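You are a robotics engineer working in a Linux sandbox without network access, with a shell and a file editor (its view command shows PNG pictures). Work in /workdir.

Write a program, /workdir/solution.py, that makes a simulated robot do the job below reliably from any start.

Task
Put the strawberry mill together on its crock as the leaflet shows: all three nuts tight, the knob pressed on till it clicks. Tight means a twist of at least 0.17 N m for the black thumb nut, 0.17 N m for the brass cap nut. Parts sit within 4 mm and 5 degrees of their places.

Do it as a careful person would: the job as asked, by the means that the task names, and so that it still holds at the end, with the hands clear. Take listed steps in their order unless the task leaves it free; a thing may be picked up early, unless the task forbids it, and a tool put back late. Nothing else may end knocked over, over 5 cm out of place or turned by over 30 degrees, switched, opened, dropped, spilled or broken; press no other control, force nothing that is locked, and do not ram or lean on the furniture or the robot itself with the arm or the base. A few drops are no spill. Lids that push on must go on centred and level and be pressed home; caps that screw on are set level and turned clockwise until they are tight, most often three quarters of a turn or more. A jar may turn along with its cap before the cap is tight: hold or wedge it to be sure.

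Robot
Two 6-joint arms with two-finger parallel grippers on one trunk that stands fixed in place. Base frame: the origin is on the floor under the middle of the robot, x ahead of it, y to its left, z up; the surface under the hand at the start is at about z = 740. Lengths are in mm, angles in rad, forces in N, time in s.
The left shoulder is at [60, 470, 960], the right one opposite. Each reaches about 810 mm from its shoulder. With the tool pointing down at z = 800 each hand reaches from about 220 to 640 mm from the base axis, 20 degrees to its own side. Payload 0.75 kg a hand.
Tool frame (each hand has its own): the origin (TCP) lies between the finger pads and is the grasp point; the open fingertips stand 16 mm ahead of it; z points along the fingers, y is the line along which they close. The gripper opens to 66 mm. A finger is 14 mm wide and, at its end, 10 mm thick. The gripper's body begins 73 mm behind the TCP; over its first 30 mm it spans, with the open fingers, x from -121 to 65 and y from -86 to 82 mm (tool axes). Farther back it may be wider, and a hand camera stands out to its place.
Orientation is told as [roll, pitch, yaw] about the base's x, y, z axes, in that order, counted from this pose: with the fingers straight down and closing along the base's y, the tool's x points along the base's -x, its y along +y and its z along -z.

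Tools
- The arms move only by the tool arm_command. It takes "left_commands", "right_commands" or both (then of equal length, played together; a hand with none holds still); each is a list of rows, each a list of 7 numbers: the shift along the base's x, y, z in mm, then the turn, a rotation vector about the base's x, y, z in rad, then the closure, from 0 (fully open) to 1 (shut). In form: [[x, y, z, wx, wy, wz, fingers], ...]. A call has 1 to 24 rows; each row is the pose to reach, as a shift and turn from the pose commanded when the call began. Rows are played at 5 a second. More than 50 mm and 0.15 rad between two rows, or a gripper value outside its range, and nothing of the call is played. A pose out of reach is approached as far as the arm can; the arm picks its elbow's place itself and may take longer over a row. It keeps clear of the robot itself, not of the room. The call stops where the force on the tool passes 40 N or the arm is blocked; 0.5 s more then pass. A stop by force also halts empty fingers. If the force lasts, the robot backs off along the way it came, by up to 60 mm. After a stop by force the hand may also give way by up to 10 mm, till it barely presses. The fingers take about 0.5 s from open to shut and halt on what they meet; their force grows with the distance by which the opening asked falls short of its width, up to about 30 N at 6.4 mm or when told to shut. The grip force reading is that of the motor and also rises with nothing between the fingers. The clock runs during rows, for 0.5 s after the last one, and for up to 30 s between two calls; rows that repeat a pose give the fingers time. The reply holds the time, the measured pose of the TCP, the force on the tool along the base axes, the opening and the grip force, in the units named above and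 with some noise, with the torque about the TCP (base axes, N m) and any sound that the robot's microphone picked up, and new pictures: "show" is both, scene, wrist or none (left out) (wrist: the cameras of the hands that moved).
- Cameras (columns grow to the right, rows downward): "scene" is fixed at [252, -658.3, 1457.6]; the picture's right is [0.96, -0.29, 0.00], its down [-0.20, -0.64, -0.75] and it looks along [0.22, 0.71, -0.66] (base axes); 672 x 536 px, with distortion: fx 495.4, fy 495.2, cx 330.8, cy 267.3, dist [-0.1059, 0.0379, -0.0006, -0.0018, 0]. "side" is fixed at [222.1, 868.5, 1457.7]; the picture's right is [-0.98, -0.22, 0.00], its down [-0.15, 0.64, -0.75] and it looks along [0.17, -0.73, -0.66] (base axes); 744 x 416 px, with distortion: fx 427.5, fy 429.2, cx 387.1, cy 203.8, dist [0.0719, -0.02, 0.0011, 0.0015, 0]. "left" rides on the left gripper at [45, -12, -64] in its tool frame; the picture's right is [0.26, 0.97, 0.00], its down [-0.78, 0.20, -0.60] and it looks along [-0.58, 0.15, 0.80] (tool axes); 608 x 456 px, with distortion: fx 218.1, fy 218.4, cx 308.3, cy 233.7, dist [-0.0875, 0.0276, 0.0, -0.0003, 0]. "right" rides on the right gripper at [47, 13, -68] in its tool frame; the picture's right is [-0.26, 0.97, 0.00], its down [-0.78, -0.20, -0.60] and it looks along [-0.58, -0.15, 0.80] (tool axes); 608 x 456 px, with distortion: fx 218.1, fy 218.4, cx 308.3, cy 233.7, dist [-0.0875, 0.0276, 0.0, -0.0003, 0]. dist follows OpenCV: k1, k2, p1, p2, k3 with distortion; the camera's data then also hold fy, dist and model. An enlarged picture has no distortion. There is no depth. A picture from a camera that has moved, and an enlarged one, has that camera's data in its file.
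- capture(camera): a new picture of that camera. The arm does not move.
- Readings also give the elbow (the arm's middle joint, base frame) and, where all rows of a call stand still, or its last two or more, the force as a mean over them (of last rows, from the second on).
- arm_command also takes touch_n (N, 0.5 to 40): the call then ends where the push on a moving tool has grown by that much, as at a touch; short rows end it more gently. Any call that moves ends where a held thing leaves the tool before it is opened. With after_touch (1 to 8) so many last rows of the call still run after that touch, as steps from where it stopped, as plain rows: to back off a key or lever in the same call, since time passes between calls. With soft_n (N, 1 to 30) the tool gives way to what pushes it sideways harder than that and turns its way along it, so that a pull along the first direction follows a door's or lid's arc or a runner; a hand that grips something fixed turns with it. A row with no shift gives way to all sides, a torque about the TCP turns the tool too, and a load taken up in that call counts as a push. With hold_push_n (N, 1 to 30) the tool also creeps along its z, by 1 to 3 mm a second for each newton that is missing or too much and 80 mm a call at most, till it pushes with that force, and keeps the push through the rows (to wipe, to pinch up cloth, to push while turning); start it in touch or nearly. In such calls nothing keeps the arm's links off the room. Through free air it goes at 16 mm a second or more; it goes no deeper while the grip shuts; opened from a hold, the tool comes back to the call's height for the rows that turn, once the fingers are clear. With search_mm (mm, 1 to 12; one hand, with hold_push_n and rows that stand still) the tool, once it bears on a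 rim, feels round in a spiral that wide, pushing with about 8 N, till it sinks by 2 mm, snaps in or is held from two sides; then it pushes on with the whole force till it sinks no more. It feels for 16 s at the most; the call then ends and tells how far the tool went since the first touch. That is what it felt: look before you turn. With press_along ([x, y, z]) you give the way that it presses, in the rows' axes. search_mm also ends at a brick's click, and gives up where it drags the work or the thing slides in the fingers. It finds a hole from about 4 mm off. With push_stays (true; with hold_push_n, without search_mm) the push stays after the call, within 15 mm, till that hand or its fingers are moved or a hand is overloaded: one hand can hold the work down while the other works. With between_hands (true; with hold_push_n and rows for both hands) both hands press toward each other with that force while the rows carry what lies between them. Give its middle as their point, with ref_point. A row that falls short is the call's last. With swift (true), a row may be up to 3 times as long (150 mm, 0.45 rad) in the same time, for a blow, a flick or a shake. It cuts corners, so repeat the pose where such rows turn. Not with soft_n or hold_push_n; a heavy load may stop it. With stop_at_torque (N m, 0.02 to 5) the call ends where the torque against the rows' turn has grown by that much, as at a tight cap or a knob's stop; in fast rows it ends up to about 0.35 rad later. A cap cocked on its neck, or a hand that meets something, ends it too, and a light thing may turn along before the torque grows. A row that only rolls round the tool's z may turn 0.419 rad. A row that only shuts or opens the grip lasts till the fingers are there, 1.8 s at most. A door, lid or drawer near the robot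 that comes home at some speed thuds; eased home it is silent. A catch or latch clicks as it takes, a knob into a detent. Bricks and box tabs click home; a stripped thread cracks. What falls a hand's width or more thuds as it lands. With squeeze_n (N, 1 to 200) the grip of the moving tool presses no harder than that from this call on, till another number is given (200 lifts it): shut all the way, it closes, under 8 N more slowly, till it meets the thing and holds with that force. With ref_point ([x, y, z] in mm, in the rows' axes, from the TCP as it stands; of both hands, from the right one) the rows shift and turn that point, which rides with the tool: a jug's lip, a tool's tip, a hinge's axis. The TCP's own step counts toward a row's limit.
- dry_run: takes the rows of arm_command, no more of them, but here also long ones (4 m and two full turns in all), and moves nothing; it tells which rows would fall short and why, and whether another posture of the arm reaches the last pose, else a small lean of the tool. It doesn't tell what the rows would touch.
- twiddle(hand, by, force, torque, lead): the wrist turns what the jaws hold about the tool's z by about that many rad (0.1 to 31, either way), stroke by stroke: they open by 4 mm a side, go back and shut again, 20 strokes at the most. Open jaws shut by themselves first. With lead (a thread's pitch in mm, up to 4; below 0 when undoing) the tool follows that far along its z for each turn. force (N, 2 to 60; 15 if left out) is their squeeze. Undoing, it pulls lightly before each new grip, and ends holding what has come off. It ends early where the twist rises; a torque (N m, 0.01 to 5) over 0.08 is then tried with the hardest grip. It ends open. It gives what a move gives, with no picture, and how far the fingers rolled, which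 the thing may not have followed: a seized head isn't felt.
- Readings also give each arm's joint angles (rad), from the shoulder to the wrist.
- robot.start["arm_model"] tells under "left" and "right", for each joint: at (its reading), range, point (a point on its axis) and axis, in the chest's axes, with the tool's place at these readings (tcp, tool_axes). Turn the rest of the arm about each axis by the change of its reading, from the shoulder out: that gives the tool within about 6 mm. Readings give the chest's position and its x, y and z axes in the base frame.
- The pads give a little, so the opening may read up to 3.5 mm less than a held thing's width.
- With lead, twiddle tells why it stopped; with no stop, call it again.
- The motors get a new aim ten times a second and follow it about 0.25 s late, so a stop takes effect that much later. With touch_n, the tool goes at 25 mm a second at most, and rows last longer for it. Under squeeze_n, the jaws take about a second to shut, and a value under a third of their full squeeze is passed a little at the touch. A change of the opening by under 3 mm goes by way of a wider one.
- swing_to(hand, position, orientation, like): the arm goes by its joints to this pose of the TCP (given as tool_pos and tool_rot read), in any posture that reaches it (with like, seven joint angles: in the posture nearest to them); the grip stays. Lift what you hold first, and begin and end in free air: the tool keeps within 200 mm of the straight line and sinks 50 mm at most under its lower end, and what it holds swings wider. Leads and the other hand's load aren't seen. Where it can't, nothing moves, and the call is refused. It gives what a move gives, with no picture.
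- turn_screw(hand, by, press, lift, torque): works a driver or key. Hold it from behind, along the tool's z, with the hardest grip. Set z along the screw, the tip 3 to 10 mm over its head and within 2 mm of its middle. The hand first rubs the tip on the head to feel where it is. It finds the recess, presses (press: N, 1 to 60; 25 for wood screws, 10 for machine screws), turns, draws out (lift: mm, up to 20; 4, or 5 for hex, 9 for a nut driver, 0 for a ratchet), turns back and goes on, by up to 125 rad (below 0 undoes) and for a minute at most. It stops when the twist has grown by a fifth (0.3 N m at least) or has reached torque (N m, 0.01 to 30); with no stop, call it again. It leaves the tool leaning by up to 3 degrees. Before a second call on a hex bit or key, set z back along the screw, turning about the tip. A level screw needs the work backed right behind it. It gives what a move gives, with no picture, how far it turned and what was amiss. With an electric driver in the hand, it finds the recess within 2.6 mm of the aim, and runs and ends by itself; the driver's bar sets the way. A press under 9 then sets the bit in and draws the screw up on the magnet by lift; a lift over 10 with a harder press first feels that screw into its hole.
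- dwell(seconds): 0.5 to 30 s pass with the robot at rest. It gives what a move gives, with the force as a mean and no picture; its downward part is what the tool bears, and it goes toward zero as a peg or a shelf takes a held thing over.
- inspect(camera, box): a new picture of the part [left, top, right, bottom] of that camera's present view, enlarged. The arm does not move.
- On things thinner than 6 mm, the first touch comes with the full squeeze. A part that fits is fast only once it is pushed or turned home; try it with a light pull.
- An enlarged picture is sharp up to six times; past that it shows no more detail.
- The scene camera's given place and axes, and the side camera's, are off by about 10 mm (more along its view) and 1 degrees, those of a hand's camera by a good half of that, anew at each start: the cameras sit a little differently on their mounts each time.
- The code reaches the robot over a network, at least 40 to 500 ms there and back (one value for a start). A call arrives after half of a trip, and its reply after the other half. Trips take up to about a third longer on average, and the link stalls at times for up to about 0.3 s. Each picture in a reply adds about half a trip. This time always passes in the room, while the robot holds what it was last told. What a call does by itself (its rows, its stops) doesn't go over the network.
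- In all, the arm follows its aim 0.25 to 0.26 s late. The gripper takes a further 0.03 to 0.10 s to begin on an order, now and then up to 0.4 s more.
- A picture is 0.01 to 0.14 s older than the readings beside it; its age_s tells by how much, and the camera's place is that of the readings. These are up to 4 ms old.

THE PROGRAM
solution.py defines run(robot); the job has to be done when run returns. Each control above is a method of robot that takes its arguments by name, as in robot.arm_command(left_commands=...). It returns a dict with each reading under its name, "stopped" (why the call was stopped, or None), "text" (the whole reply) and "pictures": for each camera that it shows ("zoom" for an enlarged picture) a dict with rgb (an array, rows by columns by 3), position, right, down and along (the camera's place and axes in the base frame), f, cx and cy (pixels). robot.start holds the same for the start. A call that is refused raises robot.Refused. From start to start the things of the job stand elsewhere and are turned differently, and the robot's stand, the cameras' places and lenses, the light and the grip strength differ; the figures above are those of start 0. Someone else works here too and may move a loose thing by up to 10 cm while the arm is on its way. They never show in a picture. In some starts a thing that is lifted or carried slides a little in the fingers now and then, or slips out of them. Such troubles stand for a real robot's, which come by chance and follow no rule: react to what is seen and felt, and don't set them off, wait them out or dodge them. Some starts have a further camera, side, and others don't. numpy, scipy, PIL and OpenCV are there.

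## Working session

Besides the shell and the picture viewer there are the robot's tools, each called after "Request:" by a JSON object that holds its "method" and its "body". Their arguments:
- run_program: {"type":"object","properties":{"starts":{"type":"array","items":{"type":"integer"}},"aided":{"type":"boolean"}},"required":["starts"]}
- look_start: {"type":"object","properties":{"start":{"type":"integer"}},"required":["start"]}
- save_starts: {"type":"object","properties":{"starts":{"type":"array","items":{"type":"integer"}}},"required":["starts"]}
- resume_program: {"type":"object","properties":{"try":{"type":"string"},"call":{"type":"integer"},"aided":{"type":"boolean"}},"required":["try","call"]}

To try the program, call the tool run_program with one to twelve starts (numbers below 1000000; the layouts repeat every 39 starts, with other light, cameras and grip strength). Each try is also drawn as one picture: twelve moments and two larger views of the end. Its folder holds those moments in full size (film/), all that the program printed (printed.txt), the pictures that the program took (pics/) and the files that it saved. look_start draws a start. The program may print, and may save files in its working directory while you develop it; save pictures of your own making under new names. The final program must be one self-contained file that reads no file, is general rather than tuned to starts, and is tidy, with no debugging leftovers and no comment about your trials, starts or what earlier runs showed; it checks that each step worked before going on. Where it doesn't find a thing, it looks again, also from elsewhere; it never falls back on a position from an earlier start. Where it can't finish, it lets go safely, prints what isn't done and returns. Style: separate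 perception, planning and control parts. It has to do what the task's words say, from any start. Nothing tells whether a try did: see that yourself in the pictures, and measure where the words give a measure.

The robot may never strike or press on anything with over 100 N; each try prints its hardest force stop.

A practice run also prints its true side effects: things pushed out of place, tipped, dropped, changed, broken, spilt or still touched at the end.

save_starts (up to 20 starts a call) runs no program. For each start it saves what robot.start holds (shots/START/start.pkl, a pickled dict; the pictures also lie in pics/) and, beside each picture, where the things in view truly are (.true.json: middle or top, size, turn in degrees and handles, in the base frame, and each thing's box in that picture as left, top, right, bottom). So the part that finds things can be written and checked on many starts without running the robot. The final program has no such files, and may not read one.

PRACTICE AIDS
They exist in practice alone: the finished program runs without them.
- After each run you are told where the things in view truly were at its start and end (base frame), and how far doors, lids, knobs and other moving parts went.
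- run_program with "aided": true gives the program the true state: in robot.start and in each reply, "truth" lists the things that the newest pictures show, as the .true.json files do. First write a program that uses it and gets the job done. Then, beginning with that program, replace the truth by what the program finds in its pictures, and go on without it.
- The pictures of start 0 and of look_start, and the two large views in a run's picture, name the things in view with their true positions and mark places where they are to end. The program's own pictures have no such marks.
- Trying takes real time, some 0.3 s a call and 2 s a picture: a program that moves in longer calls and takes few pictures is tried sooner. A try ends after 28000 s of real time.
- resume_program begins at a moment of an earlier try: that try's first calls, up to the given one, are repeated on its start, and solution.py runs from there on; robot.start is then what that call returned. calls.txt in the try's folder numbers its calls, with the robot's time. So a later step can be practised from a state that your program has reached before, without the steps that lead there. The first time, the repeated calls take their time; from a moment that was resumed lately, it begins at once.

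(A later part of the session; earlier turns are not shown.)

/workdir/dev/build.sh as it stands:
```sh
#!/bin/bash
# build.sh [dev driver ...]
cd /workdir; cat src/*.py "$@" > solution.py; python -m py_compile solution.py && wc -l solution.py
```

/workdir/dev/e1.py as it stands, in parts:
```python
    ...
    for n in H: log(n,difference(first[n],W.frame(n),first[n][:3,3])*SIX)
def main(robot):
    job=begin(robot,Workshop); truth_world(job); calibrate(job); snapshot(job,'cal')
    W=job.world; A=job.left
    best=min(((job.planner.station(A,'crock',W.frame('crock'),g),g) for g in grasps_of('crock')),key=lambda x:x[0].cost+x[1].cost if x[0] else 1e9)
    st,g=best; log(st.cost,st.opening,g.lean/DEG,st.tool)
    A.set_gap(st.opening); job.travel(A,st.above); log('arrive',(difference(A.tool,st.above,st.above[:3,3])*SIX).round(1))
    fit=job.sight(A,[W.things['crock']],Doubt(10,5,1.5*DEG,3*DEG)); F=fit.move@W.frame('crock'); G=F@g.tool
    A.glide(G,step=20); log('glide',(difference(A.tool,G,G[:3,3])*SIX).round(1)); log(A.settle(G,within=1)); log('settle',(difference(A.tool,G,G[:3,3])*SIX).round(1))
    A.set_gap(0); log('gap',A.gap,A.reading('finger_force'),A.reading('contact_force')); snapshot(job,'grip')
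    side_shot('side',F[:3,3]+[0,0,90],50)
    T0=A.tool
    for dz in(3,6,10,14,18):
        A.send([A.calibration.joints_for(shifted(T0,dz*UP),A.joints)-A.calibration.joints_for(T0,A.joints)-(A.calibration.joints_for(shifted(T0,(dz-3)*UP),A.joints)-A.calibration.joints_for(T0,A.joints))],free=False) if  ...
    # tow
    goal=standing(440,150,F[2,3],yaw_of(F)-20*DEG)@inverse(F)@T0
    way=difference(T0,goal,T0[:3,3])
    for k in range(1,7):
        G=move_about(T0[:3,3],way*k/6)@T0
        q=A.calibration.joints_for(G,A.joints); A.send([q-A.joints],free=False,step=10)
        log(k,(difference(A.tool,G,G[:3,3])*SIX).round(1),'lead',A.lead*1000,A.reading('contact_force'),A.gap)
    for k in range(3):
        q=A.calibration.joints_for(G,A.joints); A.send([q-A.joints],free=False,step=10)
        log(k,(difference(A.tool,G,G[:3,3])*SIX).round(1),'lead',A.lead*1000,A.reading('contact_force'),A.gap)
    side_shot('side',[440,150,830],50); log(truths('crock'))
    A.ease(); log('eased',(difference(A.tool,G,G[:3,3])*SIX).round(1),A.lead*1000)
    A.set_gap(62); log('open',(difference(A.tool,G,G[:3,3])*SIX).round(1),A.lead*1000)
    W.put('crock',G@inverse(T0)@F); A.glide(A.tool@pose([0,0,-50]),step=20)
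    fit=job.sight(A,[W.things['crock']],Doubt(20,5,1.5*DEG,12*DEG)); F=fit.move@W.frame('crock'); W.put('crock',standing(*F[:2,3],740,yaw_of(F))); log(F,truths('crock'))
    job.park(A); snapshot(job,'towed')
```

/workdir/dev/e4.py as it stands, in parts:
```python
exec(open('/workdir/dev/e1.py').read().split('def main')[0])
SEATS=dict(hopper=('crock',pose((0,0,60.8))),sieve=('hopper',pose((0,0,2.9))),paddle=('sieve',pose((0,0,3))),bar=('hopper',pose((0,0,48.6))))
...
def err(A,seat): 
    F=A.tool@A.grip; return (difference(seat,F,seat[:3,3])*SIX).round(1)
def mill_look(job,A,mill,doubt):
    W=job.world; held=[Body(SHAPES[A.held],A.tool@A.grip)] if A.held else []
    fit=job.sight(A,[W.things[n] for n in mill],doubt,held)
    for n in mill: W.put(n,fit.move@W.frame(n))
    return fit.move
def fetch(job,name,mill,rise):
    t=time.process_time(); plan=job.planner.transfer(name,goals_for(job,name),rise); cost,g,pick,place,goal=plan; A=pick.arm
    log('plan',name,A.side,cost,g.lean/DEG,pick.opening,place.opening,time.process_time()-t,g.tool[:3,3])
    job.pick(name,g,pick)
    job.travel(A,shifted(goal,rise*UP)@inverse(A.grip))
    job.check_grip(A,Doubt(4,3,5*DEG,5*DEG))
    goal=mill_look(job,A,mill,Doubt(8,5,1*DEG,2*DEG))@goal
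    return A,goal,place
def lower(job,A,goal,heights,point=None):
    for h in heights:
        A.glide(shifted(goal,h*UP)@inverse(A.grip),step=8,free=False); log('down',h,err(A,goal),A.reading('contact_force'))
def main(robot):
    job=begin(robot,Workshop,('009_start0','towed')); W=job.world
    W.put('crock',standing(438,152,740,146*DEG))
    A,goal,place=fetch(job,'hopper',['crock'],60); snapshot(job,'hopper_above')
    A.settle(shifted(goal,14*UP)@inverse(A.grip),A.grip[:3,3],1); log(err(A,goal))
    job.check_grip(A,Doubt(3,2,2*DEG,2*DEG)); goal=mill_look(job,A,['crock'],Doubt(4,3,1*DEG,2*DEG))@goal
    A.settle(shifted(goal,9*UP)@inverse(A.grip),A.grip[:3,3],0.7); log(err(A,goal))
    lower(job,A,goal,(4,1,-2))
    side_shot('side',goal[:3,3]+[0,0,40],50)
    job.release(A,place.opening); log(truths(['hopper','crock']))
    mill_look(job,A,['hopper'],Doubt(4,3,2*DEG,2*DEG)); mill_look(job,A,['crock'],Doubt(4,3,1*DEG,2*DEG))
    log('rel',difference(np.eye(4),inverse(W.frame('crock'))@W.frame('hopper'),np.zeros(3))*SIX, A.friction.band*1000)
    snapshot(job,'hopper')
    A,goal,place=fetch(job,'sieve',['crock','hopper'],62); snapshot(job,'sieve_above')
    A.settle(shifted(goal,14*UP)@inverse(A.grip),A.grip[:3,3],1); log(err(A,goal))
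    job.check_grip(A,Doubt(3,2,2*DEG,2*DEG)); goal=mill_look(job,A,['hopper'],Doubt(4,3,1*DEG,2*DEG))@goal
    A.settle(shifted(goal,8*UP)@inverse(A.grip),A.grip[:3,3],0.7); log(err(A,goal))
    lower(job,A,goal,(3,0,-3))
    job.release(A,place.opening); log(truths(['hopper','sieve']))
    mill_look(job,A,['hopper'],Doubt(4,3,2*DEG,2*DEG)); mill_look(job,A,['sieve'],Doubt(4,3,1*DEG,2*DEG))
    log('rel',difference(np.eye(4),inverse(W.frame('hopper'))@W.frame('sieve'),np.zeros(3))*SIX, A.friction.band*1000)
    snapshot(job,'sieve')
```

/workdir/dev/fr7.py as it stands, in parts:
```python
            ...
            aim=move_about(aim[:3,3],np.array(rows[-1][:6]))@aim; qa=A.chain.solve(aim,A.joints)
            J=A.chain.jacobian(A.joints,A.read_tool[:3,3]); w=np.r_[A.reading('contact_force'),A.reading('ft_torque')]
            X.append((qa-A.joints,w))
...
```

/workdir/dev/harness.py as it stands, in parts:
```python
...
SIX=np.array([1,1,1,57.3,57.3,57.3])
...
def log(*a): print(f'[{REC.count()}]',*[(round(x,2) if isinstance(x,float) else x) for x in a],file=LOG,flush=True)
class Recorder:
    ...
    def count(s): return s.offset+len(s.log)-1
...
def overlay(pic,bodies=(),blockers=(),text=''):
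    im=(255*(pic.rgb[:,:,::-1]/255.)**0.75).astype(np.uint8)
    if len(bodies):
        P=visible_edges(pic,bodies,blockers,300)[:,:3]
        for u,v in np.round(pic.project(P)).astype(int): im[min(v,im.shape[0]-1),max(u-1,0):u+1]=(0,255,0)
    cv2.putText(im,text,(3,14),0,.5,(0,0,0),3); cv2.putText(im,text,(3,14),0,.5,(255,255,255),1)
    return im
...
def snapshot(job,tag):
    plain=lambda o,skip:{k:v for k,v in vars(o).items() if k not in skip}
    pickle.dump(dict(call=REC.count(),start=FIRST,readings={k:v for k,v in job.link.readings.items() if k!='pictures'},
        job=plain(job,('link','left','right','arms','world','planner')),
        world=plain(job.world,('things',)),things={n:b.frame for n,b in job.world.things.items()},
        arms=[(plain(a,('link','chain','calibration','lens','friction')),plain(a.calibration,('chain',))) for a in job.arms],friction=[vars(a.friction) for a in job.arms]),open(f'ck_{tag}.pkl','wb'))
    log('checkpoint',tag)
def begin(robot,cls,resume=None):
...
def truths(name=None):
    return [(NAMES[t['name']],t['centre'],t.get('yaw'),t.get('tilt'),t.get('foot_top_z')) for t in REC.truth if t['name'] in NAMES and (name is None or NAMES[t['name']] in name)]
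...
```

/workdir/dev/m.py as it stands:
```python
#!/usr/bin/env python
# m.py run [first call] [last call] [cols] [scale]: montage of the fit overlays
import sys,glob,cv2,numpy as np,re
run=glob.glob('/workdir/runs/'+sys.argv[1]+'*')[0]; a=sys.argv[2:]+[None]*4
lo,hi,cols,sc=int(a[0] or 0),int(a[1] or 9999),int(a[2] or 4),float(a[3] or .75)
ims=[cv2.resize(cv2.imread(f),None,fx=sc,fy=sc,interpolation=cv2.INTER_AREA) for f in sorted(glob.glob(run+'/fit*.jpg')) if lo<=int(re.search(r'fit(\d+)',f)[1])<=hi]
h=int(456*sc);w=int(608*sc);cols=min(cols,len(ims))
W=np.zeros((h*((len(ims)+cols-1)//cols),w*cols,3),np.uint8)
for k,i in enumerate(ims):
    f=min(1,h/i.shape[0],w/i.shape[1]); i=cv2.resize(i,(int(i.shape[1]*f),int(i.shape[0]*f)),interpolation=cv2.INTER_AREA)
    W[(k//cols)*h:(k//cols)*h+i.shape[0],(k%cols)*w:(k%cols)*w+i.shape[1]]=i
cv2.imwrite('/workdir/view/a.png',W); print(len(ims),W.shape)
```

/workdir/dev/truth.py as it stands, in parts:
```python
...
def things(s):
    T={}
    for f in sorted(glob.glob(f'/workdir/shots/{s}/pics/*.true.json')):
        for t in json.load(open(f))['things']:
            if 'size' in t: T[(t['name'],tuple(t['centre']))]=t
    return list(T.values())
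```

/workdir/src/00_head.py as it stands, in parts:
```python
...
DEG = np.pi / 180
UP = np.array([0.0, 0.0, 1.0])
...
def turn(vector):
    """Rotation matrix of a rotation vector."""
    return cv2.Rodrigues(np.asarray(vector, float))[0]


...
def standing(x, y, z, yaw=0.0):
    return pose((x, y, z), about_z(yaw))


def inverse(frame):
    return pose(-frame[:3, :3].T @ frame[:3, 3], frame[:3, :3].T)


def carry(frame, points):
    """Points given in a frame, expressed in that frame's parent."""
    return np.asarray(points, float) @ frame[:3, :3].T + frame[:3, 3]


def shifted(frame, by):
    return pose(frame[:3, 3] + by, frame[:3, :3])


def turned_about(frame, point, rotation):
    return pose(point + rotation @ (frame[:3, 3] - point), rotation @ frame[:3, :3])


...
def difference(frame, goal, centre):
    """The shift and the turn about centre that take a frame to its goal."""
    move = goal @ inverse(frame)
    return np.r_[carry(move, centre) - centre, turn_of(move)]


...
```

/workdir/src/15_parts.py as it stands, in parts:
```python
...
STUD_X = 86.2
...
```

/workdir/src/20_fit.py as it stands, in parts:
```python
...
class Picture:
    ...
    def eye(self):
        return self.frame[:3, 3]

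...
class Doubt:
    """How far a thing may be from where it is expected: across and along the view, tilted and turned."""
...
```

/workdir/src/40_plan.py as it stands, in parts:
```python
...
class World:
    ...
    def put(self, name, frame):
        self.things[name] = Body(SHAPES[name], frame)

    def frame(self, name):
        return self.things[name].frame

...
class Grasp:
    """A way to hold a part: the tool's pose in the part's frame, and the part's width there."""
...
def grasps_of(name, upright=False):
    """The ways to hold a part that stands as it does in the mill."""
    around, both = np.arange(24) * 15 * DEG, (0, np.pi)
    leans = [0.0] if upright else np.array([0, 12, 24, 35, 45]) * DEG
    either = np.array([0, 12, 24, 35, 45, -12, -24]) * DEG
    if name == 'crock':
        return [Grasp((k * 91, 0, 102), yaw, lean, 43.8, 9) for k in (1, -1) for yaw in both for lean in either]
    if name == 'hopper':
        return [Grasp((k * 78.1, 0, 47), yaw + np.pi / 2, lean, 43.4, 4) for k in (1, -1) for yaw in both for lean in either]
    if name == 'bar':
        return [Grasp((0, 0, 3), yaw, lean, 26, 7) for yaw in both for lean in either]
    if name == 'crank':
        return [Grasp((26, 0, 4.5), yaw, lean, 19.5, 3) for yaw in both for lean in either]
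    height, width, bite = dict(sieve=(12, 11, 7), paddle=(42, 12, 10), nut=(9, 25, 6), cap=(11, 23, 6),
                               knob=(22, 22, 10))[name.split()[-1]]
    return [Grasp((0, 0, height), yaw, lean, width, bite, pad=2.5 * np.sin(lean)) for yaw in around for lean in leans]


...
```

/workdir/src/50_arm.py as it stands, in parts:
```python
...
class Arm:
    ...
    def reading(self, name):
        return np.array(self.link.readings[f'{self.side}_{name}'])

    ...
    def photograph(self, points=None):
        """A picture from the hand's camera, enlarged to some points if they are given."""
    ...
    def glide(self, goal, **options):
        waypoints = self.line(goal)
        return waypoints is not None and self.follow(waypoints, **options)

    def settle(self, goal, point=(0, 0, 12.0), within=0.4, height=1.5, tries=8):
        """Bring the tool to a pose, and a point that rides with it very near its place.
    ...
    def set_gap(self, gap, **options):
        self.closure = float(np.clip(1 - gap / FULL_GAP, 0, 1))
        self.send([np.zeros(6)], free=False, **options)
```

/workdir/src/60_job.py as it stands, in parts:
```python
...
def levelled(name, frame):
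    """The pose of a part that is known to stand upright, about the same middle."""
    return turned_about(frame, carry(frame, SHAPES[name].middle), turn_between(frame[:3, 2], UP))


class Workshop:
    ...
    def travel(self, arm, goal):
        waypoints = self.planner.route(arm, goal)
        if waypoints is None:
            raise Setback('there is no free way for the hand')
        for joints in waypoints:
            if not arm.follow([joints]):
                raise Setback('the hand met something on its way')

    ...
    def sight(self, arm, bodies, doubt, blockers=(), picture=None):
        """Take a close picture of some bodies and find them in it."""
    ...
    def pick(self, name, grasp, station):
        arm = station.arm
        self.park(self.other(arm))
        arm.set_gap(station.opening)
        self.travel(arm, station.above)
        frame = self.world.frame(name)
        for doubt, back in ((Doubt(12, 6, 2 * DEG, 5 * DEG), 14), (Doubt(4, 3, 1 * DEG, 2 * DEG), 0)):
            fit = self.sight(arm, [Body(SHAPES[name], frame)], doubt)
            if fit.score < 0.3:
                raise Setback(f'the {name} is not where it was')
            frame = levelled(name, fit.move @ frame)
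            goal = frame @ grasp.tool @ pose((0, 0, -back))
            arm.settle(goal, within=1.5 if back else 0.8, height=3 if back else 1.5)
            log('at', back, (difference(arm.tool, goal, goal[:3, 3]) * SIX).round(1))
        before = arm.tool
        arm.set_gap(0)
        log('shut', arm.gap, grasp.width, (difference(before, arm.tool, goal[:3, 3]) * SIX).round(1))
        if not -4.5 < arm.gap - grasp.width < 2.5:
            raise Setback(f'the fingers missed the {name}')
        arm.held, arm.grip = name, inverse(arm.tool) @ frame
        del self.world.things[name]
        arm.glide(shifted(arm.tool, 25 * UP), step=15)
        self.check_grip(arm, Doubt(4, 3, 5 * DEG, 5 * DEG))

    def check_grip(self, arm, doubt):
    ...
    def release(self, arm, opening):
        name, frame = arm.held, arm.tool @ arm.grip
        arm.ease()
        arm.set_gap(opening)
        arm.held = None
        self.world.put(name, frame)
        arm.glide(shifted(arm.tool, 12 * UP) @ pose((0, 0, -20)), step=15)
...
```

View /workdir/view/a.png

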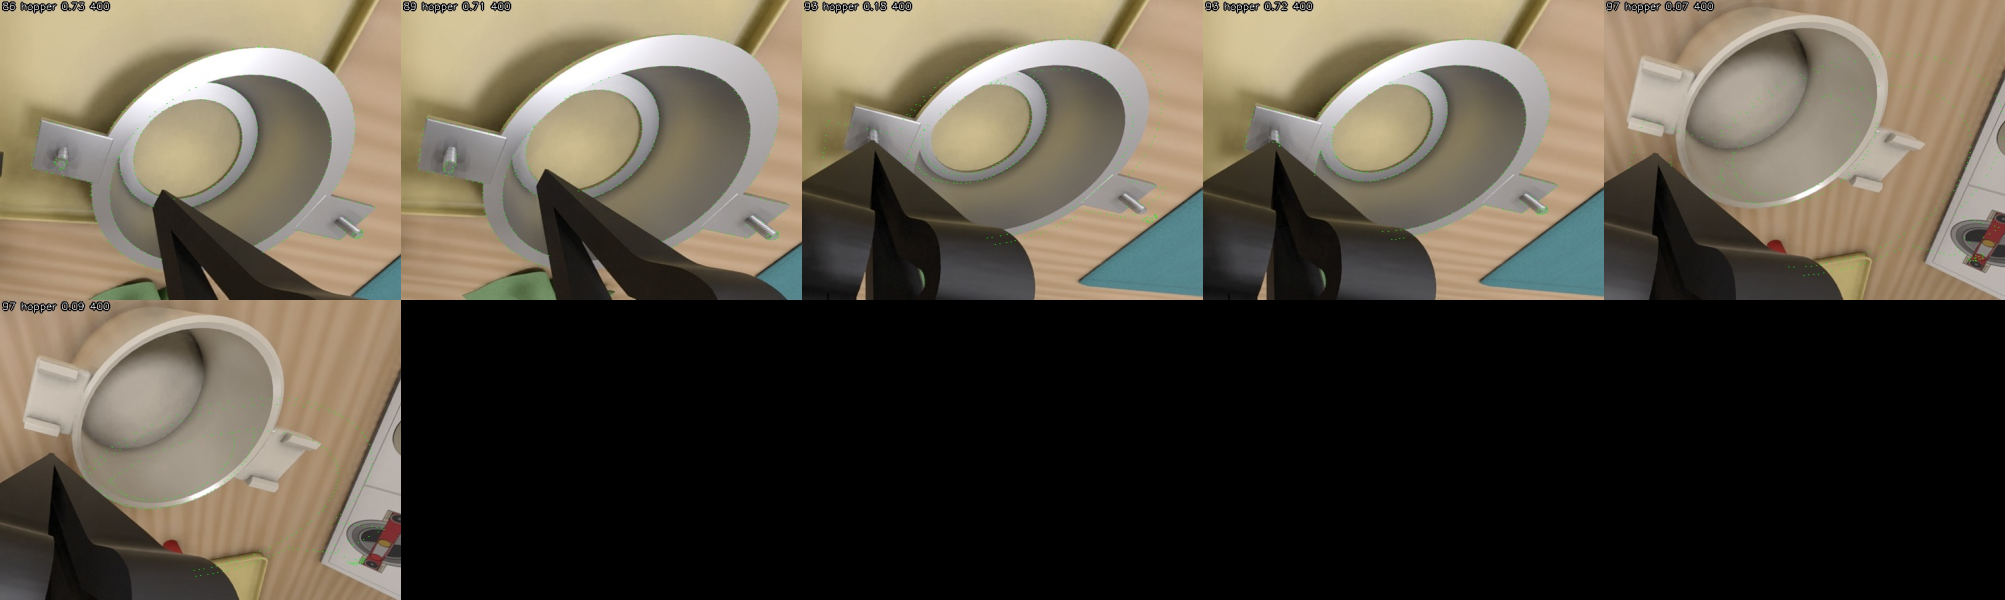

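```bash
cd /workdir; cat > dev/e5.py <<'E'
exec(open('/workdir/dev/e1.py').read().split('def main')[0])
def trial(job,A,label,g,opening,sway=0,lift=(12,30,50,70)):
    W=job.world; F=W.frame('hopper'); G=F@g.tool; 
    G=turned_about(G,carry(G,(0,0,12)),turn(G[:3,0]*sway))
    A.set_gap(opening); job.travel(A,shifted(G,40*UP))
    fit=job.sight(A,[W.things['hopper']],Doubt(20,6,2*DEG,12*DEG)); F2=levelled('hopper',fit.move@F); G=F2@inverse(F)@G; W.put('hopper',F2)
    A.settle(G,within=1,height=0.8); e=(difference(A.tool,G,G[:3,3])*SIX).round(1)
    A.set_gap(0); log('==',label,e,A.gap,A.reading('finger_force'))
    T=A.tool
    for h in lift:
        ok=A.glide(shifted(T,h*UP),step=8); p=A.photograph(); log(h,A.gap,truths('hopper'),A.reading('contact_force'),A.reading('ft_torque'))
        if not ok: break
    cv2.imwrite(f'fit{REC.count():04d}_x.jpg',overlay(p,text=label))
    if ok: A.glide(T,step=6)
    A.set_gap(opening); A.glide(shifted(A.tool,40*UP))
def main(robot):
    job=begin(robot,Workshop,('009_start0','towed')); W=job.world; A=job.left
    W.put('crock',standing(438,152,740,146*DEG))
    trial(job,A,'rim6',Grasp((0,-62.85,46),0,0,10,6),30)
    trial(job,A,'rim14',Grasp((0,-62.85,42),0,0,10,7),34)
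    trial(job,A,'earwidth',Grasp((76,0,46),0,0,26,8),44)
    trial(job,A,'ear-wall',Grasp((78,0,47),np.pi/2,0,43,6),66)
    trial(job,A,'stud',Grasp((86.2,0,55),np.pi/2,0,6,5),26)
E
dev/build.sh dev/harness.py dev/e5.py
```

```text
1615 solution.py
```

Request:
{"method": "resume_program", "body": {"try": "009_start0", "call": 83, "aided": true}}

```text
start 0: the program ran to its end; ended at 304 s after 84 calls; force stops 0; side effects: none; picture: runs/015_start0/film.png
truly, at the start (base frame, mm): stoneware crock middle [507.0, 45.0, 795.0], turned 165.0 degrees; mill hopper middle [552.0, 467.0, 775.0], turned -95.0 degrees; sieve disc middle [369.0, 451.0, 754.0], turned 96.0 degrees; mill paddle middle [322.0, 53.0, 773.0], turned -3.0 degrees; red bridge bar middle [434.0, -213.0, 759.0], turned -1.0 degrees; mill crank middle [425.0, -318.0, 757.0], turned -93.0 degrees; black thumb nut middle [344.0, -103.0, 747.0], turned -62.0 degrees; black thumb nut middle [404.0, -167.0, 751.0], turned 153.0 degrees; brass cap nut middle [337.0, -21.0, 748.0], turned 6.0 degrees; red crank knob middle [462.0, -93.0, 757.0], turned -96.0 degrees; yellow hopper tray middle [459.0, 405.0, 749.0], turned -84.0 degrees; yellow crank tray middle [433.0, -263.0, 748.0], turned -91.0 degrees
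truly, at the end (base frame, mm): stoneware crock middle [442.0, 155.0, 795.0], turned 146.0 degrees; mill hopper middle [563.0, 469.0, 781.0], turned -96.0 degrees; sieve disc middle [369.0, 451.0, 754.0], turned 96.0 degrees; mill paddle middle [322.0, 53.0, 773.0], turned -3.0 degrees; red bridge bar middle [434.0, -213.0, 759.0], turned -1.0 degrees; mill crank middle [425.0, -318.0, 757.0], turned -93.0 degrees; black thumb nut middle [344.0, -103.0, 747.0], turned -62.0 degrees; black thumb nut middle [404.0, -167.0, 751.0], turned 153.0 degrees; brass cap nut middle [337.0, -21.0, 748.0], turned 6.0 degrees; red crank knob middle [462.0, -93.0, 757.0], turned -96.0 degrees; yellow hopper tray middle [459.0, 405.0, 749.0], turned -84.0 degrees; green napkin middle [764.0, 541.0, 755.0]; yellow crank tray middle [433.0, -263.0, 748.0], turned -91.0 degrees; mill leaflet middle [779.0, 7.0, 873.0], turned -91.0 degrees
```

```bash
cd /workdir; cat runs/015_start0/log.txt | head -70 | cut -c1-200; python dev/m.py 015 0 999 5 .66
```

```text
[86] locate hopper 0.7 400 [-0.2 -0.5 -0.4 -0.  -0.3 -0.3] 0.32
[91] == rim6 [ 0.2 -0.5 -0.1 -0.   0.4 -0.4] 12.1 29.6
[93] 12 11.0 [('hopper', [547.0, 465.0, 780.0], -97.0, 6, [742.0, 818.0])] [ 1.7 -0.7 -6.5] [ 0.04 -0.26  0.02]
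[95] 30 10.4 [('hopper', [544.0, 466.0, 786.0], -97.0, 14, [739.0, 834.0])] [ 0.6 -0.5 -6.5] [-0.06 -0.1  -0.01]
[97] 50 10.4 [('hopper', [536.0, 466.0, 795.0], -97.0, 28, [734.0, 855.0])] [ 0.  -0.2 -7.5] [ 0.04 -0.1  -0.09]
[99] 70 9.4 [('hopper', [523.0, 467.0, 801.0], -97.0, 46, [728.0, 874.0])] [ 1.   0.7 -5.1] [-0.06 -0.12  0.03]
[105] locate hopper 0.7 400 [ 1.1 -2.1  0.1 -0.  -0.2 -3.4] 0.27
[108] == rim14 [ 0.9  0.2  0.3 -0.1 -0.5  0.1] 13.2 29.9
[110] 12 11.7 [('hopper', [553.0, 463.0, 782.0], -102.0, 8, [740.0, 823.0])] [-0.2  1.3 -3.2] [-0.01 -0.43 -0.12]
[112] 30 10.2 [('hopper', [546.0, 463.0, 787.0], -102.0, 15, [738.0, 836.0])] [ 0.9  0.9 -6.1] [ 0.02 -0.12 -0.12]
[114] 50 10.1 [('hopper', [537.0, 464.0, 794.0], -102.0, 27, [735.0, 853.0])] [ 0.2 -0.6 -7. ] [ 0.05 -0.06 -0.03]
[116] 70 9.0 [('hopper', [522.0, 467.0, 801.0], -101.0, 48, [728.0, 875.0])] [ 0.4 -0.8 -6.1] [-0.02 -0.16  0.12]
[122] locate hopper 0.81 400 [ 3.5 -4.3  0.1  0.  -0.1 -4.4] 0.24
[124] == earwidth [-0.9 -0.3  0.4 -0.1  0.1 -0.2] 26.6 29.3
[126] 12 26.7 [('hopper', [555.0, 459.0, 779.0], -103.0, 3, [742.0, 816.0])] [ 2.7 -0.3 -7.4] [-0.16  0.09 -0.07]
[128] 30 26.4 [('hopper', [556.0, 459.0, 800.0], -103.0, 3, [763.0, 837.0])] [ 3.5  0.  -8.4] [-0.21 -0.07 -0.07]
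[130] 50 26.4 [('hopper', [555.0, 459.0, 819.0], -103.0, 4, [780.0, 857.0])] [-0.3  0.3 -7.5] [-0.2  -0.11  0.07]
[132] 70 26.4 [('hopper', [555.0, 459.0, 839.0], -103.0, 4, [800.0, 877.0])] [ 0.9  0.4 -7.1] [-0.2  -0.11  0.08]
[138] locate hopper 0.73 400 [ 2.7 -2.7 -0.1 -0.  -0.   0.1] 0.21
[140] == ear-wall [-0.2 -0.5  0.6  0.1  0.3 -0.3] 44.6 30.3
[142] 12 42.9 [('hopper', [561.0, 457.0, 780.0], -104.0, 5, [739.0, 821.0])] [ 2.3 -0.6 -5.4] [ 0.13 -0.14 -0.03]
[144] 30 41.7 [('hopper', [558.0, 455.0, 784.0], -104.0, 11, [734.0, 835.0])] [ 1.8  0.8 -6.8] [-0.21 -0.08  0.08]
[145] STOPPED arm_command stopped in row 4 (left hand): the held thing left the tool; the commanded pose is now the measured one
[146] 50 0.0 [('hopper', [559.0, 465.0, 775.0], -93.0, 0, [744.0, 807.0])] [ 3.5 -0.7  1.4] [0.04 0.14 0.04]
[151] locate hopper 0.74 400 [ 0.1  7.6 -0.  -0.   0.  10.4] 0.26
[156] == stud [-0.6  0.5 -0.6 -0.5  0.1 -0.1] 4.9 30.5
[158] 12 4.7 [('hopper', [560.0, 466.0, 784.0], -94.0, 0, [752.0, 816.0])] [ 6.1 -1.  -7.1] [-0.11  0.13 -0.09]
[160] 30 4.7 [('hopper', [559.0, 466.0, 802.0], -94.0, 0, [769.0, 834.0])] [ 0.9 -0.4 -7. ] [-0.16 -0.12 -0.04]
[162] 50 4.7 [('hopper', [560.0, 464.0, 823.0], -94.0, 1, [790.0, 856.0])] [ 1.  -0.1 -7.5] [-0.15 -0.15  0.05]
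[164] 70 4.7 [('hopper', [562.0, 465.0, 844.0], -94.0, 0, [811.0, 876.0])] [ 1.8  0.  -8.2] [-0.27 -0.08 -0.02]
10 (600, 2005, 3)
```

View /workdir/view/a.png

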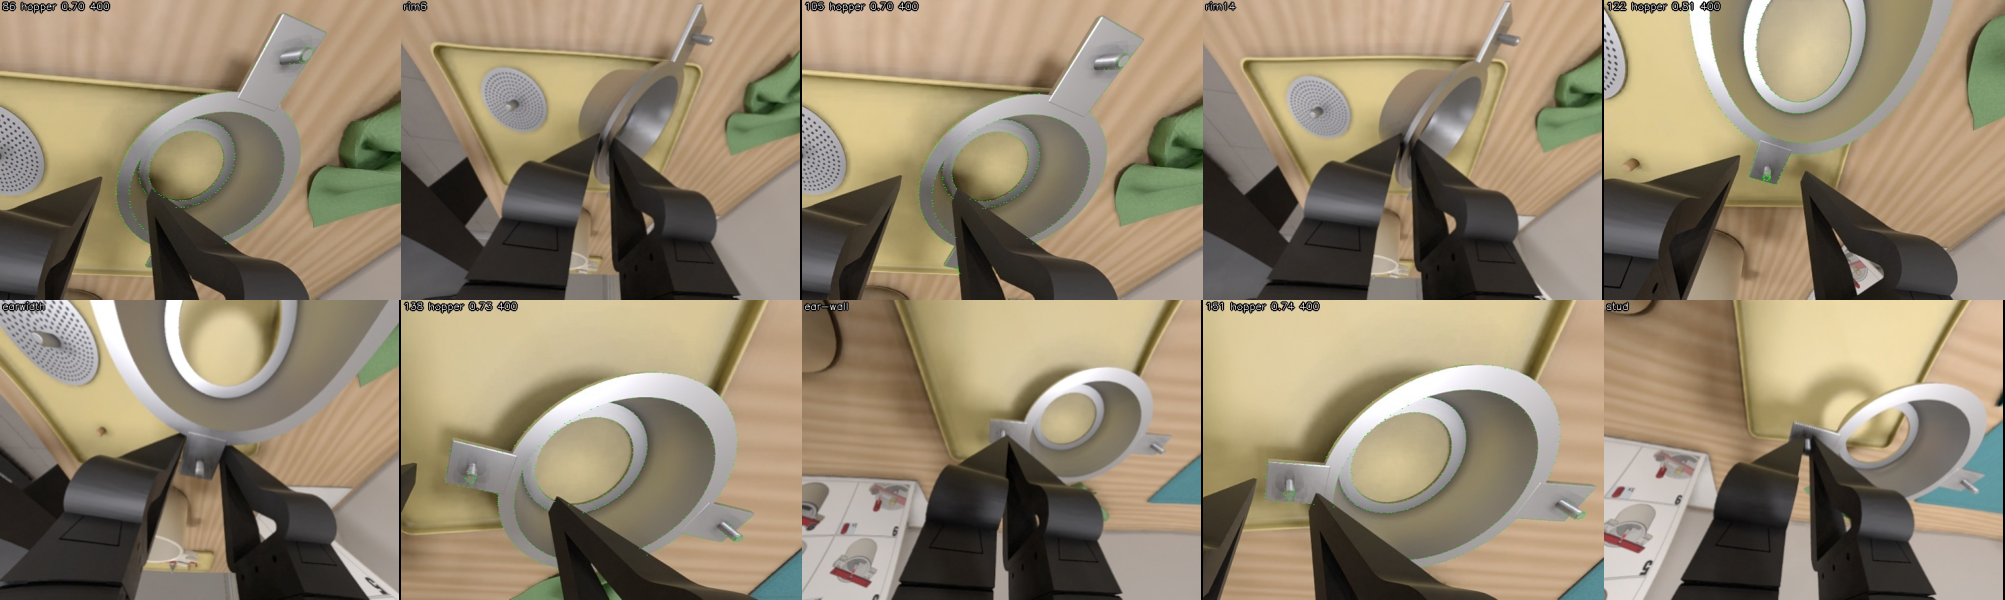

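```bash
cd /workdir; python - <<'E'
p='src/40_plan.py'; s=open(p).read()
s=s.replace("Grasp((k * 78.1, 0, 47), yaw + np.pi / 2, lean, 43.4, 4) for k in (1, -1) for yaw in both for lean in either]","Grasp((k * STUD_X, 0, 54.4), yaw + np.pi / 2, lean, 5.8, 5)\n                for k in (1, -1) for yaw in both for lean in either]")
open(p,'w').write(s)
p='src/60_job.py'; s=open(p).read()
s=s.replace("height=3 if back else 1.5","height=3 if back else 1.0")
open(p,'w').write(s)
p='dev/e4.py'; s=open(p).read()
s+='''    A,goal,place=fetch(job,'paddle',['crock','hopper','sieve'],62); snapshot(job,'paddle_above')
    A.settle(shifted(goal,26*UP)@inverse(A.grip),A.grip[:3,3],1); log(err(A,goal))
    job.check_grip(A,Doubt(3,2,2*DEG,2*DEG)); goal=mill_look(job,A,['hopper','sieve'],Doubt(4,3,1*DEG,2*DEG))@goal
    A.settle(shifted(goal,21*UP)@inverse(A.grip),A.grip[:3,3],0.5); log(err(A,goal))
    lower(job,A,goal,(16,11,5,0,-3))
    job.release(A,place.opening); log(truths(['paddle','sieve']))
    mill_look(job,A,['hopper'],Doubt(4,3,2*DEG,2*DEG)); mill_look(job,A,['paddle'],Doubt(4,3,1*DEG,2*DEG))
    log('rel',difference(np.eye(4),inverse(W.frame('hopper'))@W.frame('paddle'),np.zeros(3))*SIX, A.friction.band*1000)
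    snapshot(job,'paddle')
'''
open(p,'w').write(s)
E
dev/build.sh dev/harness.py dev/e4.py
cat > dev/v.sh <<'E'
#!/bin/bash
# v.sh [run] [cols] [scale] [lo] [hi]: log and montage of a run (default: the latest)
cd /workdir; r=${1:-$(ls runs | tail -1)}; d=$(ls -d runs/$r* | head -1); cut -c1-200 $d/log.txt | tail -${N:-90}; python dev/m.py $(basename $d) ${4:-0} ${5:-9999} ${2:-5} ${3:-.66}
E
chmod +x dev/v.sh
```

```text
1648 solution.py
```

Request:
{"method": "resume_program", "body": {"try": "009_start0", "call": 83, "aided": true}}

```text
start 0: the program ran to its end; ended at 338 s after 111 calls; force stops 0; side effects: none; picture: runs/016_start0/film.png
truly, at the start (base frame, mm): stoneware crock middle [507.0, 45.0, 795.0], turned 165.0 degrees; mill hopper middle [552.0, 467.0, 775.0], turned -95.0 degrees; sieve disc middle [369.0, 451.0, 754.0], turned 96.0 degrees; mill paddle middle [322.0, 53.0, 773.0], turned -3.0 degrees; red bridge bar middle [434.0, -213.0, 759.0], turned -1.0 degrees; mill crank middle [425.0, -318.0, 757.0], turned -93.0 degrees; black thumb nut middle [344.0, -103.0, 747.0], turned -62.0 degrees; black thumb nut middle [404.0, -167.0, 751.0], turned 153.0 degrees; brass cap nut middle [337.0, -21.0, 748.0], turned 6.0 degrees; red crank knob middle [462.0, -93.0, 757.0], turned -96.0 degrees; yellow hopper tray middle [459.0, 405.0, 749.0], turned -84.0 degrees; yellow crank tray middle [433.0, -263.0, 748.0], turned -91.0 degrees
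truly, at the end (base frame, mm): stoneware crock middle [442.0, 155.0, 795.0], turned 146.0 degrees; mill hopper middle [439.0, 155.0, 831.0], turned 146.0 degrees; sieve disc middle [438.0, 156.0, 813.0], turned 71.0 degrees; mill paddle middle [438.0, 156.0, 839.0], turned 26.0 degrees; red bridge bar middle [434.0, -213.0, 759.0], turned -1.0 degrees; mill crank middle [425.0, -318.0, 757.0], turned -93.0 degrees; black thumb nut middle [344.0, -103.0, 747.0], turned -62.0 degrees; black thumb nut middle [404.0, -167.0, 751.0], turned 153.0 degrees; brass cap nut middle [337.0, -21.0, 748.0], turned 6.0 degrees; red crank knob middle [462.0, -93.0, 757.0], turned -96.0 degrees; yellow hopper tray middle [459.0, 405.0, 749.0], turned -84.0 degrees; mill leaflet middle [779.0, 7.0, 873.0], turned -91.0 degrees; yellow crank tray middle [433.0, -263.0, 748.0], turned -91.0 degrees
```

```bash
cd /workdir; dev/v.sh 016 6 .55
```

```text
[83] plan hopper left 0.17 0.0 27.8 27.8 0.95 [86.2  2.5 65.4]
[86] locate hopper 0.73 400 [ 0.3 -0.4 -0.1 -0.1  0.   0. ] 0.34
[88] at 14 [-0.4 -0.8 -1.1 -0.3 -0.2  0.3]
[89] locate hopper 0.7 400 [-0.1  0.  -0.1 -0.   0.   0.1] 0.26
[92] at 0 [ 0.8 -0.1 -0.9 -0.1 -0.1  0.2]
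[93] shut 4.8 5.8 [ 0.4 -0.8  0.  -0.   0.  -0.1]
[95] locate hopper 0.65 400 [ 3.6 -0.6 -0.9 -0.5 -0.5 -1.9] 0.42
[95] grip 4.8 [-1.59 85.83 67.51] [-0.14 -0.92 91.58]
[99] locate hopper 0.4 400 [-1.1  0.4 -1.1  0.2  0.1 -0. ] 0.36
[99] locate hopper 0.4 400 [-1.1  0.4 -1.1  0.2  0.1 -0. ] 2.21
[99] grip 4.8 [-1.59 85.81 67.97] [ 0.1  -0.85 91.63]
[100] locate crock 0.63 218 [-0.1 -0.5 -0.8  0.1 -0.3  0.1] 0.34
[100] checkpoint hopper_above
[104] [-0.1 -0.6 13.2  0.3  0.5  0.1]
[105] locate hopper 0.44 400 [-1.5  0.6 -0.2  0.1  0.2 -0.2] 0.28
[105] grip 4.8 [-1.56 85.23 67.89] [ 0.3  -0.84 91.72]
[106] locate crock 0.5 208 [-0.  -0.   0.1  0.1 -0.3 -0. ] 0.29
[114] [ 0.5  0.7  9.  -0.  -0.   0.3]
[115] down 4 [-0.4  0.2  2.4  0.1 -0.1 -0.6] [-0.1  1.9  1.5]
[116] down 1 [-0.5 -0.8  0.4 -0.1  0.   0. ] [-0.1  0.5  0.5]
[117] down -2 [ 0.1 -1.  -0.5 -0.2 -0.1  0. ] [-3.   1.2  6.7]
[121] [('crock', [442.0, 155.0, 795.0], 146.0, 0, [740.0, 851.0]), ('hopper', [441.0, 154.0, 831.0], 146.0, 0, [800.0, 863.0])]
[122] locate hopper 0.5 400 [-0.7  0.4 -0.1 -0.2  0.4 -0. ] 0.26
[123] locate crock 0.4 400 [ 0.   0.1  0.3 -0.4  0.3  0. ] 0.25
[123] rel [ 0.26  0.84 59.87  0.04 -0.06  0.03] [ 3.52 14.24  6.05  1.98  1.42  7.86]
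[123] checkpoint hopper
[123] plan sieve left 0.19 0.0 33 33 2.73 [ 0.  0. 21.]
[126] locate sieve 0.69 400 [-4.7 -1.8  1.7  0.2  0.2 -0. ] 0.2
[129] at 14 [ 0.6 -0.2 -0.7 -0.4 -0.2 -0. ]
[130] locate sieve 0.68 400 [-0.3 -0.2 -0.8  0.2  0.2 -0. ] 0.19
[133] at 0 [ 0.3  0.1  0.4 -0.3 -0.1 -0.1]
[134] shut 10.7 11 [ 0.7  0.1  0.1  0.1 -0.3 -0.2]
[136] locate sieve 0.64 400 [ 0.5  0.4 -0.1  0.1 -0.2  0. ] 0.29
[136] grip 10.7 [ 0.49 -0.19 20.81] [   0.27    0.39 -105.07]
[139] locate sieve 0.57 400 [ 0.3 -0.1 -0.5  0.1  0.   0. ] 0.31
[139] grip 10.7 [ 0.45 -0.12 20.87] [   0.13    0.36 -105.12]
[140] locate crock+hopper 0.63 292 [ 0.2  0.5 -0.5 -0.1  0.1 -0.1] 0.33
[140] checkpoint sieve_above
[142] [-0.1  0.1 15.2  0.7  0.   0.2]
[143] locate sieve 0.58 400 [ 0.1  0.6 -0.   0.4 -0.2 -0. ] 0.1
[143] grip 10.7 [ 0.46 -0.15 20.78] [  -0.15    0.12 -105.14]
[144] locate hopper 0.57 329 [-0.   0.4 -0.2  0.1 -0.1 -0.2] 0.25
[145] [-0.  -0.5  8.5 -0.   0.1  0.3]
[146] down 3 [ 0.8  0.6  3.3  0.2 -0.1 -0. ] [ 0.6 -0.8  3.4]
[147] down 0 [ 0.5  0.   2.7  0.1 -0.  -0.1] [ 1.7 -1.5  6.5]
[148] down -3 [ 0.7 -0.   2.5 -0.  -0.1 -0. ] [ 1.  -1.2 11.2]
[151] [('hopper', [441.0, 154.0, 831.0], 146.0, 0, [800.0, 863.0]), ('sieve', [442.0, 155.0, 813.0], 70.0, 0, [803.0, 824.0])]
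[152] locate hopper 0.42 400 [-0.2 -0.1  0.3  0.1  0.1  0.2] 0.3
[153] locate sieve 0.35 400 [-3.8  1.2  2.9 -1.3 -0.5  0. ] 0.08
[153] rel [  2.91   0.6    7.99  -0.17   1.7  -75.25] [ 0.83 12.24  6.82  1.78  1.42  4.36]
[153] checkpoint sieve
[153] plan paddle left 0.07 0.0 34 34 0.99 [ 0.  0. 48.]
[158] locate paddle 0.59 400 [-3.  -4.7 -1.6 -0.4 -0.2 -0.6] 0.34
[160] at 14 [-0.4  0.3  1.6 -0.1  0.1 -0.3]
[161] locate paddle 0.56 400 [ 0.2  0.1 -0.3 -0.3 -0.2 -0. ] 0.31
[165] at 0 [ 0.   0.6  0.4  0.3  0.3 -0. ]
[166] shut 10.7 12 [-0.2  0.3  0.   0.1  0.1 -0. ]
[168] locate paddle 0.57 400 [-0.6  0.3  0.6 -0.1 -0.1  0.2] 0.49
[168] grip 10.7 [ 0.61  0.27 47.35] [ -0.12   0.1  -60.22]
[171] locate paddle 0.53 400 [-0.8  0.6 -0.5  0.  -0.   0.1] 0.44
[171] grip 10.7 [ 0.69  0.27 47.35] [ -0.14  -0.04 -60.33]
[172] locate crock+hopper+sieve 0.51 317 [ 0.1 -0.2  0.2 -0.1  0.3 -0.1] 0.36
[172] checkpoint paddle_above
[174] [ 0.1  0.  25.6  0.   0.   0.1]
[175] locate paddle 0.51 400 [-0.2  0.4  0.2 -0.1 -0.1 -0. ] 0.28
[175] grip 10.7 [ 0.76  0.27 47.26] [ -0.09  -0.1  -60.31]
[176] locate hopper+sieve 0.57 311 [ 0.   0.2 -0.3  0.   0.   0.1] 0.37
[184] [ 0.6 -0.1 21.  -0.1 -0.2  0.2]
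[185] down 16 [-0.1  0.6 16.4  0.1  0.  -0.5] [ 0.  -1.   3.1]
[186] down 11 [-0.4 -0.3 12.1 -0.   0.3 -0.4] [ 0.8 -2.5  5.2]
[187] down 5 [ 0.1 -0.5 11.8 -0.1  0.2 -0.1] [-0.4  0.1 12.7]
[188] down 0 [ 0.6 -0.3  2.   0.   0.2 -0.2] [ 1.7 -1.5  3.3]
[189] down -3 [ 0.7 -0.5 -1.1 -0.1  0.1 -0.1] [ 1.4 -1.1  3.7]
[192] [('sieve', [438.0, 156.0, 813.0], 71.0, 0, [803.0, 824.0]), ('paddle', [438.0, 156.0, 839.0], 26.0, 0, [806.0, 873.0])]
[193] locate hopper 0.48 400 [-1.   0.7 -0.1 -0.  -0.4 -0.1] 0.34
[194] locate paddle 0.53 400 [-0.4  0.4 -4.5  1.1 -0.6 -0. ] 0.27
[194] rel [   1.67   -0.01    5.49   -0.97    0.42 -120.27] [ 0.97 12.65  6.72  1.25  1.6   4.2 ]
[194] checkpoint paddle
29 (1250, 2004, 3)
```

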